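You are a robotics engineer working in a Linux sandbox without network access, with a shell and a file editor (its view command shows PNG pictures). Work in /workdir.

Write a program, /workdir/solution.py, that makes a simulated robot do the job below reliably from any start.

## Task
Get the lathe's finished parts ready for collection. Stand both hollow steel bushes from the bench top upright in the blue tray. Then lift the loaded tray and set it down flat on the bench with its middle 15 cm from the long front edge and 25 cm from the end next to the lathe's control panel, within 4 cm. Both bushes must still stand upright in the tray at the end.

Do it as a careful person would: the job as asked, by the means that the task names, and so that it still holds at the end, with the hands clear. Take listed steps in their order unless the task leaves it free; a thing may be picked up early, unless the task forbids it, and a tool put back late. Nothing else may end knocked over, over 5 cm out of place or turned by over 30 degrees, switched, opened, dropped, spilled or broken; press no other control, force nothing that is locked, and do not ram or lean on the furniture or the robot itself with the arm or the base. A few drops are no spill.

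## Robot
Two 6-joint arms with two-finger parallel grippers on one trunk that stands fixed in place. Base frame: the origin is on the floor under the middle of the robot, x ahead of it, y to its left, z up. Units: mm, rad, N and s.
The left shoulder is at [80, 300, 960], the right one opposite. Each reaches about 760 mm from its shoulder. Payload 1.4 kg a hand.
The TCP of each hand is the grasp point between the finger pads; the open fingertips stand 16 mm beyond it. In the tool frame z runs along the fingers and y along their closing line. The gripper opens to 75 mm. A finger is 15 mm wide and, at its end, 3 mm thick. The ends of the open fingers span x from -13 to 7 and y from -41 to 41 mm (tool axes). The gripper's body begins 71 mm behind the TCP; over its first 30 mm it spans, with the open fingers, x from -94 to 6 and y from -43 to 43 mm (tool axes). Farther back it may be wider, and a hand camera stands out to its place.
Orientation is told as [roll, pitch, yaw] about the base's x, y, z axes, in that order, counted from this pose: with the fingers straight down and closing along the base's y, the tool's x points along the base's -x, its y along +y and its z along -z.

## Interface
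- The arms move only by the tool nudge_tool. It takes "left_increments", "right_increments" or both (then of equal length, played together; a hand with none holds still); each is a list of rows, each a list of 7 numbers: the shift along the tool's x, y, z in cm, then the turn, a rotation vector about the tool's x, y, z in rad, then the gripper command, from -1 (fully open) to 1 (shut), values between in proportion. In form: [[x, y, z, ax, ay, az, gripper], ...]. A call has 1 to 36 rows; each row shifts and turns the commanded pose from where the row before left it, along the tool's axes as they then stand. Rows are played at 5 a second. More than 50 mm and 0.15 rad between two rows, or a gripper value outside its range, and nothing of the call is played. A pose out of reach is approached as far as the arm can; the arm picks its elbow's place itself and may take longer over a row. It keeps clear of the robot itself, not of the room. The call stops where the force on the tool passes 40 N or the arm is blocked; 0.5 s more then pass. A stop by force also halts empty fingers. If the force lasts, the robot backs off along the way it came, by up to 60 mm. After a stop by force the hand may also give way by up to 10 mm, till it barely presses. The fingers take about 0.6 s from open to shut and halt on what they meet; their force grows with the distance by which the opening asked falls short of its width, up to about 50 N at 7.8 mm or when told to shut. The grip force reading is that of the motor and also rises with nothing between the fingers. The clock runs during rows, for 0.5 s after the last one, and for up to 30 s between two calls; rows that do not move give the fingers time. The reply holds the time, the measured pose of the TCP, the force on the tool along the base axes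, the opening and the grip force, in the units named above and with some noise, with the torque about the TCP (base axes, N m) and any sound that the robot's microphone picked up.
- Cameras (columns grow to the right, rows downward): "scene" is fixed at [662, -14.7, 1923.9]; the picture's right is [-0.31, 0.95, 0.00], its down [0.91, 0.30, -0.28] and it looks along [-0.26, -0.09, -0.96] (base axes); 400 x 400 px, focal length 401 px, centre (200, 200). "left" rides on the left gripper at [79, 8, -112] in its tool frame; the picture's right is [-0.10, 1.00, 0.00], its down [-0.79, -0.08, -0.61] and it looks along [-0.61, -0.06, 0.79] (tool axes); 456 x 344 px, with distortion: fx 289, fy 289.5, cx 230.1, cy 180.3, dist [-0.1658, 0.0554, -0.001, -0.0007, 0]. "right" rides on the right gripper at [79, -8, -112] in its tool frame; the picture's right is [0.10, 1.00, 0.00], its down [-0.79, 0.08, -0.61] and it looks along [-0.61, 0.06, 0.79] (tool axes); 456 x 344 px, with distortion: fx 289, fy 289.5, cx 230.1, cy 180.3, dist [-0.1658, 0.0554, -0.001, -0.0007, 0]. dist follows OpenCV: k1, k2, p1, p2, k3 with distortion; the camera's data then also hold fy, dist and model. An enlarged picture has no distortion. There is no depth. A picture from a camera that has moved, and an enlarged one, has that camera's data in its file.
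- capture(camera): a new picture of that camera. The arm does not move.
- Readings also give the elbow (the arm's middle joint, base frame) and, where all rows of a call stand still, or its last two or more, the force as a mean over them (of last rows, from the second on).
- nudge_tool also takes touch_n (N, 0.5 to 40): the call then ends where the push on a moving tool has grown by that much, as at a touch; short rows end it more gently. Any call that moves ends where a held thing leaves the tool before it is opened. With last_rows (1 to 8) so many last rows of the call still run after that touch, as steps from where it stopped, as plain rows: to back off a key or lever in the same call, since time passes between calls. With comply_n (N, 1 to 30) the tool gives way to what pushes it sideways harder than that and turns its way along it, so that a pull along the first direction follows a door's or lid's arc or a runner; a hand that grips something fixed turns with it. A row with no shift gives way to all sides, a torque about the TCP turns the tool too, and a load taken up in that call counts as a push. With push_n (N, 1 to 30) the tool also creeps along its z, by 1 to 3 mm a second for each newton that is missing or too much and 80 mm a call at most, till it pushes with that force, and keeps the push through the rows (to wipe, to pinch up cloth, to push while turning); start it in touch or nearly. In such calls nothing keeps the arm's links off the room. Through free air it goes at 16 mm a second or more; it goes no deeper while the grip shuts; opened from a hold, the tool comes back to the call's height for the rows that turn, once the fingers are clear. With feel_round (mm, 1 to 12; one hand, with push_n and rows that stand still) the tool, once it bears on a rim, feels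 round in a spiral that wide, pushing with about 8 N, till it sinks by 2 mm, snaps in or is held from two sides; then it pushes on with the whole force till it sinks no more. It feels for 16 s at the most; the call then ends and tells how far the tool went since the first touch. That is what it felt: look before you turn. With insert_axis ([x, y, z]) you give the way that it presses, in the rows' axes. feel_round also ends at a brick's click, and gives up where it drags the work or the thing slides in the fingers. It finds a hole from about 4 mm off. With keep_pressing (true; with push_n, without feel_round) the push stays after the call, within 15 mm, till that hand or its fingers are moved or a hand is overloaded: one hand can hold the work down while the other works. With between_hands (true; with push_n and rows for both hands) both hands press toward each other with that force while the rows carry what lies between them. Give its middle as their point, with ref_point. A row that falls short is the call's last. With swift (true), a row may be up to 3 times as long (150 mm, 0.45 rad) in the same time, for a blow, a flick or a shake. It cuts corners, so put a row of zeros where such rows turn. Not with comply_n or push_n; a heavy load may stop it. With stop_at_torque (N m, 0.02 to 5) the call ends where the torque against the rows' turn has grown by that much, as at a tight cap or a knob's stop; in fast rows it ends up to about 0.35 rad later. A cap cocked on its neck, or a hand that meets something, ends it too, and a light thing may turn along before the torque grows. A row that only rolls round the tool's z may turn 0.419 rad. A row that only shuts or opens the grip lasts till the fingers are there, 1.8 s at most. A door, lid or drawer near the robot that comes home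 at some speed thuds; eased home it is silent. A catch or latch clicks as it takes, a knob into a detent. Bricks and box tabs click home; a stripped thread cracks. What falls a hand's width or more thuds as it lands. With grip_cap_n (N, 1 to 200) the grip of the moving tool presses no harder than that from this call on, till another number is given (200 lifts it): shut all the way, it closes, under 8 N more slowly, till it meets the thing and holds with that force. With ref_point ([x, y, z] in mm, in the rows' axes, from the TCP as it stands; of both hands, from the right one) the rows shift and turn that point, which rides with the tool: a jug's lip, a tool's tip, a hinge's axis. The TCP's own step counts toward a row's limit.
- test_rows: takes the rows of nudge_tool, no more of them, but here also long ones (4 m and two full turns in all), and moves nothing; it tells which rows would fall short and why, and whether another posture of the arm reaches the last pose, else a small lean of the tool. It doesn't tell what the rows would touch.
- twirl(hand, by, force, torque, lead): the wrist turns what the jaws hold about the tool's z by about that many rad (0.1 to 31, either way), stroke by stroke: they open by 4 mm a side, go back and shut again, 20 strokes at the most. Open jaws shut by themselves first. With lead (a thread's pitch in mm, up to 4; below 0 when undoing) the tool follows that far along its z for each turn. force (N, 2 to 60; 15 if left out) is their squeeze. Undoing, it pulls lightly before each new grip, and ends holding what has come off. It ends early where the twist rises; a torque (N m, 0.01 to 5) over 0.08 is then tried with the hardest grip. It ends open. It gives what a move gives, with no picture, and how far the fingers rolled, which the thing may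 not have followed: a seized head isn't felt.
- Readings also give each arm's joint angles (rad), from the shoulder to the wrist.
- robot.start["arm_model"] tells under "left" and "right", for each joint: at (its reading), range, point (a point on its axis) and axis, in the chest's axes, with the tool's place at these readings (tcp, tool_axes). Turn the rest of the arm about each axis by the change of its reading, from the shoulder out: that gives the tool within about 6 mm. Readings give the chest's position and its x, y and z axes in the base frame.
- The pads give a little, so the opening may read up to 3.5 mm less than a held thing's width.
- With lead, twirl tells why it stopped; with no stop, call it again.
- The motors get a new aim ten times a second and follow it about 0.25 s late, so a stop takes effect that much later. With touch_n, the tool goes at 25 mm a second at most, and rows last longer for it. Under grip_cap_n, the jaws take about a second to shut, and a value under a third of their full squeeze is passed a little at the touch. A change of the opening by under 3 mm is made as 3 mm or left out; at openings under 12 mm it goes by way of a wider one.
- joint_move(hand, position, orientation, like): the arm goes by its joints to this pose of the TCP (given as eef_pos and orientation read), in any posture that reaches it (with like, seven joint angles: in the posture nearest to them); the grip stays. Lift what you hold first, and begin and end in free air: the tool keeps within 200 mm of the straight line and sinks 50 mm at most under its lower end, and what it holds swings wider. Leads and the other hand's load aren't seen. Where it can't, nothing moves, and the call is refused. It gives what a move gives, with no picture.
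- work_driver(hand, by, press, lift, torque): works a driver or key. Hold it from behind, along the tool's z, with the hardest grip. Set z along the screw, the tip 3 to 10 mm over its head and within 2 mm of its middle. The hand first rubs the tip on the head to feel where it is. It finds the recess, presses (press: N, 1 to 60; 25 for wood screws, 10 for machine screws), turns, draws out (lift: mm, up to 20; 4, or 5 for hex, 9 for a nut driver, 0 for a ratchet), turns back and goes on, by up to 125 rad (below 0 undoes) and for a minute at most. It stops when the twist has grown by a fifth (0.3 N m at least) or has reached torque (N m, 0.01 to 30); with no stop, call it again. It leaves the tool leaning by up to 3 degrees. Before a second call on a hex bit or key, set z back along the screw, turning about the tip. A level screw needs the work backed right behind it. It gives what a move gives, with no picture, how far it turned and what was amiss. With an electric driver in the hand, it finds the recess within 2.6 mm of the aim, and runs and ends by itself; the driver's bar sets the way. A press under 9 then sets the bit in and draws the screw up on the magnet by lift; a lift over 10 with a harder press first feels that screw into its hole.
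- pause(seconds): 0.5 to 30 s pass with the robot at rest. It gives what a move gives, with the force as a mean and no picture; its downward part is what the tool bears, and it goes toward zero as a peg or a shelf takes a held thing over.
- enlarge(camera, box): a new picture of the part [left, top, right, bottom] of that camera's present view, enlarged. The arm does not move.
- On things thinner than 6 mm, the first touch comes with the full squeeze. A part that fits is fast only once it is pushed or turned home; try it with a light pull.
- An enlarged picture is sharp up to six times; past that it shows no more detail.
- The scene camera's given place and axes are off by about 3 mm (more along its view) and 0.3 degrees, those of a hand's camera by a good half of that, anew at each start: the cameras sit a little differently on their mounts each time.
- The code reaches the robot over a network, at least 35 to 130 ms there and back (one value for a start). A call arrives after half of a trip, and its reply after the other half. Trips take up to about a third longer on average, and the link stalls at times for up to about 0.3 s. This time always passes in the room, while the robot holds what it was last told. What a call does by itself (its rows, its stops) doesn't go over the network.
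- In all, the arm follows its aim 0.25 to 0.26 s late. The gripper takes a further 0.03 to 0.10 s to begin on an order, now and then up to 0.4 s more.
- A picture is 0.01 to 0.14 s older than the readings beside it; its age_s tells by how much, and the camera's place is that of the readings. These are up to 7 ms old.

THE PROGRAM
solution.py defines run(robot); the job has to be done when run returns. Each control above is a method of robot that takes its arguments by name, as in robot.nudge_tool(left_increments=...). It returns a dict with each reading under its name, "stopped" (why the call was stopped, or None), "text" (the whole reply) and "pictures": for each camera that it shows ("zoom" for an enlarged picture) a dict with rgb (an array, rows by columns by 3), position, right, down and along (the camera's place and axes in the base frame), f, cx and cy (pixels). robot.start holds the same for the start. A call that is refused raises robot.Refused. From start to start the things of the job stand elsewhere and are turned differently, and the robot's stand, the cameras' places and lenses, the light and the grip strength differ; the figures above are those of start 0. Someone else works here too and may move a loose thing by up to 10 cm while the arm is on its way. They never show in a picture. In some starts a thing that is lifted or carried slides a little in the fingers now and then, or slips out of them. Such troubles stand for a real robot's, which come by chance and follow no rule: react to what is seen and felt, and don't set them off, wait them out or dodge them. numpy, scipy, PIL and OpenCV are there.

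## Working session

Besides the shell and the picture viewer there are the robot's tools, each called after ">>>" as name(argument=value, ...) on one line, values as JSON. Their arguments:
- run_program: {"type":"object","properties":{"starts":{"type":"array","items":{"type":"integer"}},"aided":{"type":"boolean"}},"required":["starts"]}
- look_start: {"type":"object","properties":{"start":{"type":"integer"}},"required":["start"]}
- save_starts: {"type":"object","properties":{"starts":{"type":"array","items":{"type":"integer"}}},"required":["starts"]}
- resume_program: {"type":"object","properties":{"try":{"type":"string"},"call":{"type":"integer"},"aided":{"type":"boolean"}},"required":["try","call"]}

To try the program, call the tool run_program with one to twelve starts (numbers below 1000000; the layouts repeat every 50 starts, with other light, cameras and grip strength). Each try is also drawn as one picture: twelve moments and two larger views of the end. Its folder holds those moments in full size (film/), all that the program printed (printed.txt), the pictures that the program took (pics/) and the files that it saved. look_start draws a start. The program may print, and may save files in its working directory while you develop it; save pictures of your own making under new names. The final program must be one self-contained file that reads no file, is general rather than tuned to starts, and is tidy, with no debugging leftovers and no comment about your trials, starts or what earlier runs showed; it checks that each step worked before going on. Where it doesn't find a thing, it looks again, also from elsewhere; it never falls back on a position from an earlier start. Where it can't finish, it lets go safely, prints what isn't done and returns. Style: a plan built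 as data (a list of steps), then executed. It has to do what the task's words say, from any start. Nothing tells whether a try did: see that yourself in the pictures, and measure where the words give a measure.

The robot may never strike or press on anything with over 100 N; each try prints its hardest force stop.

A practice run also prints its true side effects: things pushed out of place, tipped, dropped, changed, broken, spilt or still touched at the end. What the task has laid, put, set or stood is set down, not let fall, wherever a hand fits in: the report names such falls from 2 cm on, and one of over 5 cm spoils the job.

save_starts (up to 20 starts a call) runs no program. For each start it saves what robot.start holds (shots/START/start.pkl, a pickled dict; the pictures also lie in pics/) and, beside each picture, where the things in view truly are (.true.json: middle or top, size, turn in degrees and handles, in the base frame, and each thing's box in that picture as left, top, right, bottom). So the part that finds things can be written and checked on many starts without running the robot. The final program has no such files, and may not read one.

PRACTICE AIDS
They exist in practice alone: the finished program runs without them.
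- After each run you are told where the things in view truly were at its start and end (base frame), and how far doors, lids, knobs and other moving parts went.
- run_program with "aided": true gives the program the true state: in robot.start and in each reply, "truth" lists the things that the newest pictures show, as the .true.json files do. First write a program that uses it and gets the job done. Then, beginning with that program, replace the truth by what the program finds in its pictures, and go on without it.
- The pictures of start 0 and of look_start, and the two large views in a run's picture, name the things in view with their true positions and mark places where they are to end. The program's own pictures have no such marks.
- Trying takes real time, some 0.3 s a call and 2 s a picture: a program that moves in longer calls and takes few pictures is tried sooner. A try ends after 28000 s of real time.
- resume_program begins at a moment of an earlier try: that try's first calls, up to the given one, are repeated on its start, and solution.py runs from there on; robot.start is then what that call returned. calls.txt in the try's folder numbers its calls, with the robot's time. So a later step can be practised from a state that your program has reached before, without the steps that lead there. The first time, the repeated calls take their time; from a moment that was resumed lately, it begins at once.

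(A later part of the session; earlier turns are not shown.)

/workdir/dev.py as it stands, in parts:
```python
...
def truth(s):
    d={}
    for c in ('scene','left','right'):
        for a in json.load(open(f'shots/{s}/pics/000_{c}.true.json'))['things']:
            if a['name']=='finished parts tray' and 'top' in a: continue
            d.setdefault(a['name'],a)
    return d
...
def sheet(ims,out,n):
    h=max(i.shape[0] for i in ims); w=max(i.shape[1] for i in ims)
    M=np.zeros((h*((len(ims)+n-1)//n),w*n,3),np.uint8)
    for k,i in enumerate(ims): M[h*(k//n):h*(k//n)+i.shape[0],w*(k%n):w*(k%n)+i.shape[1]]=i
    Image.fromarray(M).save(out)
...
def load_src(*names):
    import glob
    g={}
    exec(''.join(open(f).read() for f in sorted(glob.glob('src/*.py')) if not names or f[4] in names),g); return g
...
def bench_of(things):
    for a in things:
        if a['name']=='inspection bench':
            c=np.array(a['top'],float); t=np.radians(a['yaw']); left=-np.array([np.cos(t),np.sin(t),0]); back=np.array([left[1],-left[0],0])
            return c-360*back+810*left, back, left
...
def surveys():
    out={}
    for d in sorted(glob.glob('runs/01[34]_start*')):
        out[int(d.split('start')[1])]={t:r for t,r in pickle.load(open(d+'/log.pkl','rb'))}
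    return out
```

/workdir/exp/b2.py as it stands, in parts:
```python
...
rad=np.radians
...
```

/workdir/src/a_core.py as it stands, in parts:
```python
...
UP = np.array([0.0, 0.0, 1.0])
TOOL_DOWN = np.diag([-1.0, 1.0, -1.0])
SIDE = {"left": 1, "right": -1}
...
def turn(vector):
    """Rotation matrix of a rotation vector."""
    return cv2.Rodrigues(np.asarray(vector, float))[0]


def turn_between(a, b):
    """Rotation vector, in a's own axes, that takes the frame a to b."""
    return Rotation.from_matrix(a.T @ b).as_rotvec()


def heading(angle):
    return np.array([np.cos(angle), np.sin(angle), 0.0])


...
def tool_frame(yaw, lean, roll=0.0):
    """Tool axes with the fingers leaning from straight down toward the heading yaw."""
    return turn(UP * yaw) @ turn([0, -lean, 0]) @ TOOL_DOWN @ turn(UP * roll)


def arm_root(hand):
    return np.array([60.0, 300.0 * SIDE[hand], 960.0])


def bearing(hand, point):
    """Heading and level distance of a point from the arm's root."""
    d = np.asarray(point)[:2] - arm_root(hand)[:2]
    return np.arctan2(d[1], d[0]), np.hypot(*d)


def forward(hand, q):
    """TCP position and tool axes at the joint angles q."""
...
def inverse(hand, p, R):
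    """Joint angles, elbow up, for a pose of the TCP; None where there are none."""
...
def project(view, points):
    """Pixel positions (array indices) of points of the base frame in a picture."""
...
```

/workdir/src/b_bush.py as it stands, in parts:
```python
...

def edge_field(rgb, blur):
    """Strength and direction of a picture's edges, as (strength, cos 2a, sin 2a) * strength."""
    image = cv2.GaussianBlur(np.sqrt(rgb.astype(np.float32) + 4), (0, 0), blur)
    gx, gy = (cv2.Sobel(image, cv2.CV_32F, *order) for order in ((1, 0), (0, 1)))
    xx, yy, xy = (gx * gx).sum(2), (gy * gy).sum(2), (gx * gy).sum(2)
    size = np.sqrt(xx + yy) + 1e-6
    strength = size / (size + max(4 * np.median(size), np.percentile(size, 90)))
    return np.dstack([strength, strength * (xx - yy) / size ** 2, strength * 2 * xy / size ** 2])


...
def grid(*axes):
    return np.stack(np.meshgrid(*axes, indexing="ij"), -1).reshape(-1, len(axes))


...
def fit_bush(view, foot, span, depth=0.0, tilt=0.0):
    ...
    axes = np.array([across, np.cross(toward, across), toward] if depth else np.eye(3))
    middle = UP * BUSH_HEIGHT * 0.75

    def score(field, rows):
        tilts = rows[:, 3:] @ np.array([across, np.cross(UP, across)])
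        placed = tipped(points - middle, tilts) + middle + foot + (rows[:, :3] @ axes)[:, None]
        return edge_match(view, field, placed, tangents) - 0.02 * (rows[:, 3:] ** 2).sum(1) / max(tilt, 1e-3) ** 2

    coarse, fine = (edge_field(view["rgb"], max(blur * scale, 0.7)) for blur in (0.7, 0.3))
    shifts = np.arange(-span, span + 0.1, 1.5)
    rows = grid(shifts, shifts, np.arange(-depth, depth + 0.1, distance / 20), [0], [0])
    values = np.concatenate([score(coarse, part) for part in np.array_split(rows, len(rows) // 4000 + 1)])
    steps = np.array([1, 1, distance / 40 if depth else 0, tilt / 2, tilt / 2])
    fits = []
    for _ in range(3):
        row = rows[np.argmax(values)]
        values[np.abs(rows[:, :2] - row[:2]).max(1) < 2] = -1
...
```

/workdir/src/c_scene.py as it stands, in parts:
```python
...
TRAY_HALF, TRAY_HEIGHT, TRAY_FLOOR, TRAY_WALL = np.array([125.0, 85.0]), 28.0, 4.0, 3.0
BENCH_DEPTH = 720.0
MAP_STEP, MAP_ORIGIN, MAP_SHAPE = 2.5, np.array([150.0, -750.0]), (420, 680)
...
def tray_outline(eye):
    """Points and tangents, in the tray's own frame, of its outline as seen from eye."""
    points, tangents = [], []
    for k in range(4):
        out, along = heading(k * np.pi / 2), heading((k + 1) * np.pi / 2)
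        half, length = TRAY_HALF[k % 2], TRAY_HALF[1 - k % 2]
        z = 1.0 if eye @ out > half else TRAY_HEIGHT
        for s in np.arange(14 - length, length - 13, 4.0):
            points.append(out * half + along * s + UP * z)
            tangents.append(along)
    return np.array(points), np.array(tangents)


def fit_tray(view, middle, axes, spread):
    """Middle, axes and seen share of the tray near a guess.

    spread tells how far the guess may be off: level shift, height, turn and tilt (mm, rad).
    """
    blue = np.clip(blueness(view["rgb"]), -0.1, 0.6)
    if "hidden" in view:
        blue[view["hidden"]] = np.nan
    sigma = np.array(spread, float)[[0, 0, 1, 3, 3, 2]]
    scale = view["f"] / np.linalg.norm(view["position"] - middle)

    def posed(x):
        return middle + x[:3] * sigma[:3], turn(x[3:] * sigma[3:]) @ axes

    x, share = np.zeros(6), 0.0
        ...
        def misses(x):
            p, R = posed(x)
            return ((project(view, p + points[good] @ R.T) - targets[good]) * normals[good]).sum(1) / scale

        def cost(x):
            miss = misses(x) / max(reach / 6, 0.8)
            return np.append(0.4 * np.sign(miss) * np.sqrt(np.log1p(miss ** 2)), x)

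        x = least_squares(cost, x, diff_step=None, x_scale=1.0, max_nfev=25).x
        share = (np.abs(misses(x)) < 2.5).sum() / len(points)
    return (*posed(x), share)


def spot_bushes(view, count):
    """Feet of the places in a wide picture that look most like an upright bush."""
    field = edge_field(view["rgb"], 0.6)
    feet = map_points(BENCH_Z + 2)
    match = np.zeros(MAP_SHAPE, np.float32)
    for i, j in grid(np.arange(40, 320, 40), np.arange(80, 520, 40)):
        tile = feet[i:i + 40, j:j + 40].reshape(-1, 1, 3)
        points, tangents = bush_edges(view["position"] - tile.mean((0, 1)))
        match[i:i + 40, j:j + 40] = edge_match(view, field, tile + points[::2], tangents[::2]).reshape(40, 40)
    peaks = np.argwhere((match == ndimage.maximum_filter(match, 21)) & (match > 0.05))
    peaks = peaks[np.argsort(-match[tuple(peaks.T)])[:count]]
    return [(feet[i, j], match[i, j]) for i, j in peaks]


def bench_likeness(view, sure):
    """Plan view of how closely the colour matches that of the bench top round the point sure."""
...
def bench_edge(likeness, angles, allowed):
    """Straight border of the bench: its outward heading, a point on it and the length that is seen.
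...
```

View /workdir/v.png

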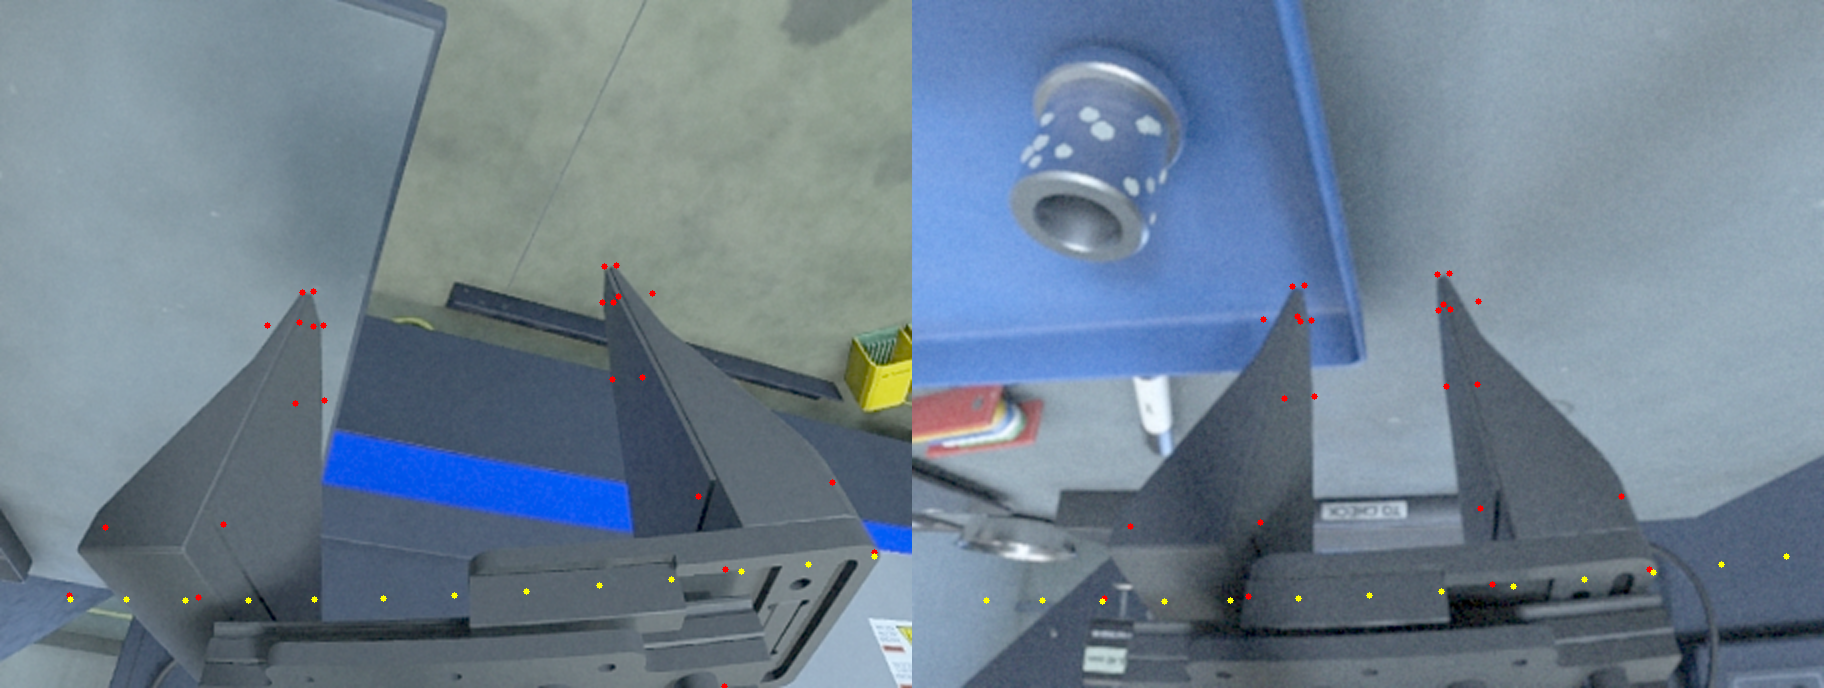

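```bash
cd /workdir; cat > src/d_arm.py <<'EOF'


# ---------------------------------------------------------------- moving and looking with an arm

FULL_OPENING, FINGER_TIP = 75.0, 16.0
CAMERA_AT = np.array([79.0, 8.0, -112.0])


class Trouble(Exception):
    """A step cannot go on as it was begun."""


def finger_points(opening, side):
    """Points on the edges of one finger, in the tool frame."""
    points = []
    for z in np.linspace(FINGER_TIP, -64, 11):
        back, thick = np.interp(z, [-58, FINGER_TIP], [-72, -6]), np.interp(z, [-58, 0, FINGER_TIP], [25, 7, 3])
        points += [[x, side * (opening / 2 + y), z] for x in (7, back) for y in (0, thick)]
    return np.array(points)


def hide_gripper(view, p, R, opening):
    """Mark the pixels of a hand's picture that its own gripper covers."""
    hidden = np.zeros(view["rgb"].shape[:2], np.uint8)
    body = grid((8, -94), (-66, 0, 66), (-66, -76))
    for part in (finger_points(opening, 1), finger_points(opening, -1), body):
        cv2.fillConvexPoly(hidden, cv2.convexHull(project(view, p + part @ R.T).astype(np.int32)), 1)
    view["hidden"] = ndimage.distance_transform_edt(1 - hidden) < view["f"] / 70
EOF
cat > t4.py <<'EOF'
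from dev import *
G=load_src(); globals().update(G); np.set_printoptions(precision=1,suppress=True,linewidth=150); rad=np.radians
def pose(r,h): return np.array(r[h+'_eef_pos'],float), Rotation.from_euler('xyz',r[h+'_orientation']).as_matrix()@TOOL_DOWN
def corrected(r,shift,twist):
    v=dict(r['pictures']['left']); p,R=pose(r,'left'); hide_gripper(v,p,R,r['left_grip_width'])
    Z=turn(UP*bearing('left',p)[0]); E=turn(Z@twist)
    v['position']=p+Z@shift+E@(v['position']-p)
    for k in ('right','down','along'): v[k]=E@v[k]
    return v,p,Z
S=surveys(); ims=[]
for s in S:
    T=truth(s%50); t=T['finished parts tray']; c=np.array(t['centre'])-[0,0,14]; A=turn(UP*rad(t['yaw']))
    B=bench_of(T.values()) or bench_of([dict(name='inspection bench',top=[690,{22:-410}.get(s%50,-360),880],yaw=-90)])
    v,p,Z=corrected(S[s]['view0'],np.zeros(3),np.zeros(3))
    m,R,sh=fit_tray(v,c,A,(8,8,.05,.05),p)
    E=A@R.T; shift=Z.T@(c+E@(p-m)-p); twist=Z.T@Rotation.from_matrix(E).as_rotvec()
    o=f"{s} sh{sh:.2f} shift{shift} twist{np.degrees(twist)}"
    im=v['rgb'].copy(); im[v['hidden']]//=2
    for u in project(v,m+tray_outline((v['position']-m)@R)[0]@R.T): cv2.circle(im,tuple(np.round(u).astype(int)),1,(255,0,0),-1)
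    ims.append(im)
    for k in (0,1):
        v,p,Z=corrected(S[s]['view1'],k*shift,k*twist)
        L=bench_likeness(v,B[0]+100*B[1]-120*B[2]); a=np.arctan2(B[2][1],B[2][0])
        a2,p2,n2=bench_edge(L,a+rad(np.arange(-8,8.1,.5)),lambda P:((P-c)@B[2]>150)&(np.abs((P-B[0])@B[1]-200)<200))
        o+=f" | n{n2:.0f} a{np.degrees(a2-a):.1f} d{(p2-B[0])@B[2]:.0f}"
    print(o)
sheet(ims[:12],'v.png',4)
EOF
python3 - <<'EOF'
import re
s=open('/workdir/src/c_scene.py').read()
s=s.replace('def fit_tray(view, middle, axes, spread):','def fit_tray(view, middle, axes, spread, pivot=None):')
s=s.replace('''height, turn and tilt (mm, rad).
''','''height, turn and tilt (mm, rad) about the pivot.
''')
s=s.replace('''    def posed(x):
        return middle + x[:3] * sigma[:3], turn(x[3:] * sigma[3:]) @ axes
''','''    pivot = middle if pivot is None else pivot

    def posed(x):
        twist = turn(x[3:] * sigma[3:])
        return pivot + twist @ (middle - pivot) + x[:3] * sigma[:3], twist @ axes
''').replace('''middle)

    pivot =''','''middle)
    pivot =''')
open('/workdir/src/c_scene.py','w').write(s)
EOF
python3 t4.py
```

```text
100 sh0.36 shift[-11.    9.1  -4.8] twist[-0.6  4.   1.4] | n98 a-0.5 d8 | n78 a0.5 d8
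101 sh0.65 shift[-3.5  0.8 -0.1] twist[-2.8  0.8  1.7] | n317 a-2.5 d-2 | n318 a-0.5 d-5
139 sh0.50 shift[-5.7  1.9  0.3] twist[ 0.1 -0.6 -0.6] | n69 a0.0 d-5 | n71 a-0.5 d-2
105 sh0.57 shift[-7.1  8.9 -2.6] twist[ 1.   2.4 -0.5] | n286 a0.5 d3 | n299 a-0.5 d5
108 sh0.54 shift[-4.7  4.8 -3. ] twist[ 2.5 -0.1 -4.9] | n158 a5.0 d10 | n158 a-0.5 d-0
113 sh0.33 shift[-3.   2.5 -3.1] twist[0.1 2.4 1.9] | n37 a0.0 d1 | n34 a2.5 d3
118 sh0.63 shift[-5.5  5.1  1.1] twist[ 1.1  2.1 -0.9] | n289 a0.5 d4 | n300 a-1.0 d4
119 sh0.46 shift[-6.6 10.2 -4.9] twist[-1.   2.7  4.9] | n33 a-2.5 d1 | n30 a3.0 d10
122 sh0.60 shift[-11.9   5.2  -1. ] twist[0.1 1.7 1.2] | n74 a-1.5 d3 | n69 a0.0 d3
128 sh0.56 shift[-10.7   0.7  -4.5] twist[ 0.5  2.1 -1.5] | n290 a1.5 d16 | n305 a0.0 d5
131 sh0.79 shift[ -2.8 -13.2   7.7] twist[-0.7 -5.3 -2. ] | n341 a-0.5 d-20 | n336 a-0.5 d-26
135 sh0.85 shift[-3.5 -1.4 -2.3] twist[-0.1 -0.7  0.8] | n42 a1.5 d-4 | n41 a2.0 d-4
138 sh0.67 shift[-9.5 -1.8 -5.5] twist[0.6 1.6 3.3] | n133 a-2.5 d14 | n131 a-1.0 d4
143 sh0.69 shift[-6.8 -7.8  3.2] twist[-0.  -3.4 -0.6] | n291 a-0.5 d-18 | n335 a0.0 d-19
147 sh0.71 shift[  2.7 -14.2   8.2] twist[ 0.3 -4.8 -3.7] | n102 a6.0 d-11 | n118 a1.0 d-26
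```

View /workdir/v.png

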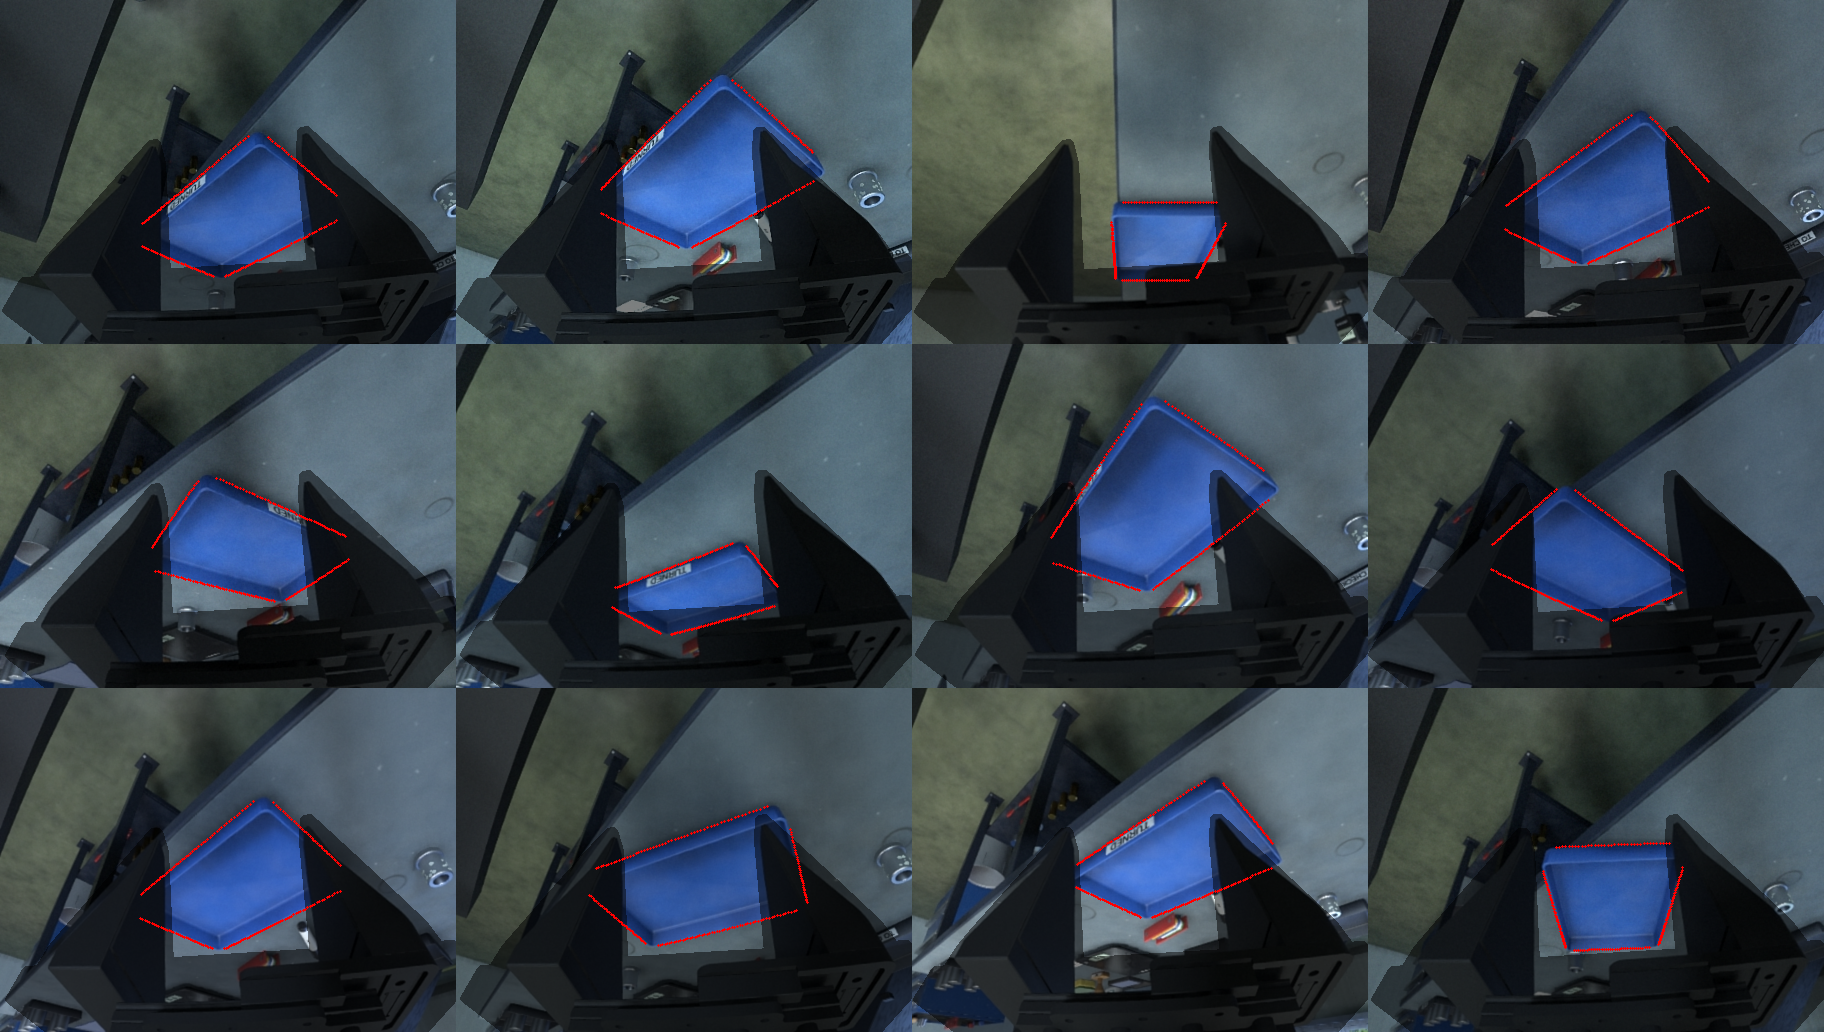

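```bash
cd /workdir; python3 - <<'EOF'
s=open('/workdir/src/c_scene.py').read()
s=s.replace('''        z = 1.0 if eye @ out > half else TRAY_HEIGHT
        for s in np.arange(14 - length, length - 13, 4.0):
            points.append(out * half + along * s + UP * z)
            tangents.append(along)
''','''        outside = eye @ out > half
        for s in np.arange(14 - length, length - 13, 4.0):
            if not (outside and k % 2 and abs(s) < LABEL_HALF):
                points.append(out * half + along * s + UP * (1.0 if outside else TRAY_HEIGHT))
                tangents.append(along)
''').replace('BENCH_DEPTH = 720.0','LABEL_HALF, BENCH_DEPTH = 50.0, 720.0').replace(', diff_step=None, x_scale=1.0, max_nfev',', max_nfev')
open('/workdir/src/c_scene.py','w').write(s)
s=open('/workdir/src/b_bush.py').read()
s=s.replace('''def edge_field(rgb, blur):''','''def edge_field(view, blur):''').replace('np.sqrt(rgb.astype','np.sqrt(view["rgb"].astype')
s=s.replace('''    strength = size / (size + max(4 * np.median(size), np.percentile(size, 90)))
''','''    strength = size / (size + max(4 * np.median(size), np.percentile(size, 90))) * ~view.get("hidden", np.False_)
''').replace('edge_field(view["rgb"], max','edge_field(view, max')
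open('/workdir/src/b_bush.py','w').write(s)
s=open('/workdir/src/c_scene.py').read().replace('edge_field(view["rgb"], 0.6)','edge_field(view, 0.6)')
open('/workdir/src/c_scene.py','w').write(s)
s=open('/workdir/src/d_arm.py').read().replace('CAMERA_AT = np.array([79.0, 8.0, -112.0])\n','')
s+='''

def zoom_box(view, point, radius):
    """Box of a camera's view that holds a ball of this radius round the point."""
    size = np.array(view["rgb"].shape[1::-1])
    half = size / size[1] * view["f"] * radius / np.linalg.norm(view["position"] - point)
    half = np.clip(half, size / 12, size / 2).astype(int)
    middle = np.clip(project(view, point), half, size - half).astype(int)
    return [*(middle - half).tolist(), *(middle + half).tolist()]


def carried(view, old, new):
    """A picture whose camera has been moved along with a frame from the pose old to new."""
    R = new[1] @ old[1].T
    return {**view, "position": new[0] + R @ (view["position"] - old[0]),
            **{axis: R @ view[axis] for axis in ("right", "down", "along")}}


class Arm:
    """One arm. Its poses are those of the true hand: the readings as corrected by what its camera has seen."""

    def __init__(self, robot, hand):
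        self.robot, self.hand, self.reading = robot, hand, robot.start
        self.command = self.aim = self.read()
        self.camera = carried(robot.start["pictures"][hand], self.command, (np.zeros(3), np.eye(3)))
        self.shift, self.twist, self.trim = np.zeros(3), np.zeros(3), np.zeros(3)
        self.opening, self.parked, self.in_step = FULL_OPENING, False, False

    @property
    def width(self):
        return self.reading[self.hand + "_grip_width"]

    def read(self):
        angles = self.reading[self.hand + "_orientation"]
        return np.array(self.reading[self.hand + "_eef_pos"]), Rotation.from_euler("xyz", angles).as_matrix() @ TOOL_DOWN

    def corrected(self, p, R, sign):
        plane = turn(UP * bearing(self.hand, p)[0])
        return p + sign * plane @ self.shift, turn(sign * plane @ self.twist) @ R

    def pose(self):
        return self.corrected(*self.read(), 1)

    def joints(self, p, R):
        return inverse(self.hand, *self.corrected(p, R, -1))

    def learn(self, seen, known, twist):
        """Correct the readings by a thing that was seen at one place, and twisted, and is known at another.

        Returns where the thing is after that, as the correction has its limits.
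        """
        p = self.pose()[0]
        plane, back = turn(UP * bearing(self.hand, p)[0]), turn(-twist)
        wanted = self.shift + plane.T @ (known + back @ (p - seen) - p)
        self.shift = np.clip(wanted, -20, 20)
        self.twist = plane.T @ Rotation.from_matrix(back @ turn(plane @ self.twist)).as_rotvec()
        note("  learn", self.hand, self.shift, np.degrees(self.twist))  #DBG
        return known + plane @ (self.shift - wanted)

    def look(self, point=None, radius=None):
        """A picture of the hand's camera, whole or enlarged round a point."""
        if point is None:
            view = self.robot.capture(camera=self.hand)["pictures"][self.hand]
        else:
            box = zoom_box(carried(self.camera, (np.zeros(3), np.eye(3)), self.pose()), point, radius)
            view = self.robot.enlarge(camera=self.hand, box=box)["pictures"]["zoom"]
        view = carried(view, self.read(), self.pose())
        hide_gripper(view, *self.pose(), self.width)
        return view

    def play(self, poses):
        """Command the poses, one a row."""
        self.parked = False
        for first in range(0, len(poses), 36):
            rows = []
            for p, R in poses[first:first + 36]:
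                step = self.command[1].T @ (p - self.command[0]) / 10
                rows.append([*step.tolist(), *turn_between(self.command[1], R).tolist(), 1 - 2 * self.opening / FULL_OPENING])
                self.command = p, R
            self.reading = self.robot.nudge_tool(**{self.hand + "_increments": rows})
            if self.reading["stopped"] or "out of reach" in self.reading["text"]:
                note("  STOP", self.reading["stopped"], odd(self.reading))  #DBG
                self.command, self.aim, self.trim, self.in_step = self.read(), self.pose(), np.zeros(3), False
                raise Trouble(self.reading["stopped"] or "a pose was out of reach")

    def grip(self, opening):
        self.opening = float(opening)
        self.play([self.command])
        note("  grip", opening, self.width, self.reading[self.hand + "_gripper_force"])  #DBG

    def trimmed(self, p, R):
        """The command for a pose, with as much of the trim for friction and load as stays in reach."""
        p, R = self.corrected(p, R, -1)
        for share in (1, 0.8, 0.6, 0.4, 0.2, 0):
            if inverse(self.hand, p + share * self.trim, R) is not None:
                self.trim = share * self.trim
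                break
        return p + self.trim, R

    def line(self, p, R=None, step=25.0):
        """Move straight to a pose, by at most step a row."""
        self.aim = p, self.aim[1] if R is None else R
        (p0, R0), (p1, R1) = self.command, self.trimmed(*self.aim)
        twist = turn_between(R0, R1)
        count = int(max(np.linalg.norm(p1 - p0) / step, np.linalg.norm(twist) / min(step / 200, 0.14))) + 1
        self.play([(p0 + (p1 - p0) * s, R0 @ turn(twist * s)) for s in np.arange(1, count + 1) / count])
        note("  line", self.hand, p, "miss", self.pose()[0] - p, "trim", self.trim, np.degrees(turn_between(self.aim[1], self.pose()[1])))  #DBG

    def settle(self, tolerance=2.5, along=(1, 1, 1)):
        """Trim the command till the soft joints have really brought the hand to its aim."""
        for _ in range(3):
            miss = (self.aim[0] - self.pose()[0]) * along
            if np.linalg.norm(miss) < tolerance:
                break
            self.trim = np.clip(self.trim + miss, -35, 35)
            self.line(*self.aim, step=10)

    def sweep(self, p, R):
        """Move through free air to a pose, every joint evenly."""
        self.aim, self.trim = (p, R), np.zeros(3)
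        start, end = inverse(self.hand, *self.command), self.joints(p, R)
        if end is None:
            raise Trouble("a pose is out of reach")
        if start is None:
            start = np.delete(self.reading[self.hand + "_joint angles"], 2)
        for count in range(1, 100):
            poses = [self.command] + [forward(self.hand, q) for q in np.linspace(start, end, count + 1)[1:]]
            if all(np.linalg.norm(a[0] - b[0]) < 45 and np.linalg.norm(turn_between(a[1], b[1])) < 0.14
                   for a, b in zip(poses, poses[1:])):
                break
        self.play(poses[1:])
        note("  sweep", self.hand, p, "miss", self.pose()[0] - p, "q", end)  #DBG

    def rise(self, z):
        """Move up till the fingers are at least at height z, drawing in and leaning as far as the joints need."""
        p, R = self.aim
        if p[2] < z:
            out = heading(bearing(self.hand, p)[0])
            for k in range(12):
                end = np.append(p[:2], z) - out * 3 * k, turn(np.cross(out, UP) * 0.03 * k) @ R
                if self.joints(*end) is not None:
                    break
            self.trim = np.zeros(3)
            self.line(*end)

    def park(self):
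        """Go up and aside, out of the scene camera's view of the bench."""
        if not self.parked:
            self.rise(985)
            angle = np.radians(65) * SIDE[self.hand]
            self.sweep(arm_root(self.hand) + 270 * heading(angle) + 60 * UP, tool_frame(angle, 0.3))
            if not self.in_step:
                p, R = self.command
                angles = Rotation.from_matrix(R @ TOOL_DOWN).as_euler("xyz")
                self.reading = self.robot.joint_move(hand=self.hand, position=p.tolist(), orientation=angles.tolist(),
                                                     like=list(self.reading[self.hand + "_joint angles"]))
            self.parked = self.in_step = True
'''
open('/workdir/src/d_arm.py','w').write(s)
EOF
python3 - <<'EOF'
import sys; sys.path.insert(0,'/workdir')
from dev import *
G=load_src(); globals().update(G); np.set_printoptions(precision=2,suppress=True,linewidth=150)
M=[];W=[]
for s in range(50):
    r=start(s)
    class R_: start=r
    for h in ('left',):
        a=Arm(R_,h); M.append([*a.camera['position'],*a.camera['along'],a.camera['f'],*a.camera['rgb'].shape[:2],r['pictures']['scene']['f'],*r['pictures']['scene']['rgb'].shape[:2]]); W.append((r['left_grip_width'],r['right_grip_width']))
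M=np.array(M); print(M.min(0),M.max(0)); print(sorted(set(W)))
print(start(0).keys())
EOF
```

```text
[  78.44    7.05 -113.14   -0.61   -0.06    0.79  289.    344.    456.    312.5   400.    400.  ] [  79.37    8.18 -112.26   -0.61   -0.06    0.79  289.    344.    456.    549.5   400.    400.  ]
[(74.9, 74.9), (75.0, 75.0), (75.1, 75.1), (75.2, 75.2)]
dict_keys(['stopped', 'text', 'time', 'left_eef_pos', 'left_orientation', 'left_contact_force', 'left_torque', 'left_grip_width', 'left_gripper_force', 'left_joint angles', 'left_elbow', 'right_eef_pos', 'right_orientation', 'right_contact_force', 'right_torque', 'right_grip_width', 'right_gripper_force', 'right_joint angles', 'right_elbow', 'chest position', 'chest axes', 'pictures', 'arm_model'])
```

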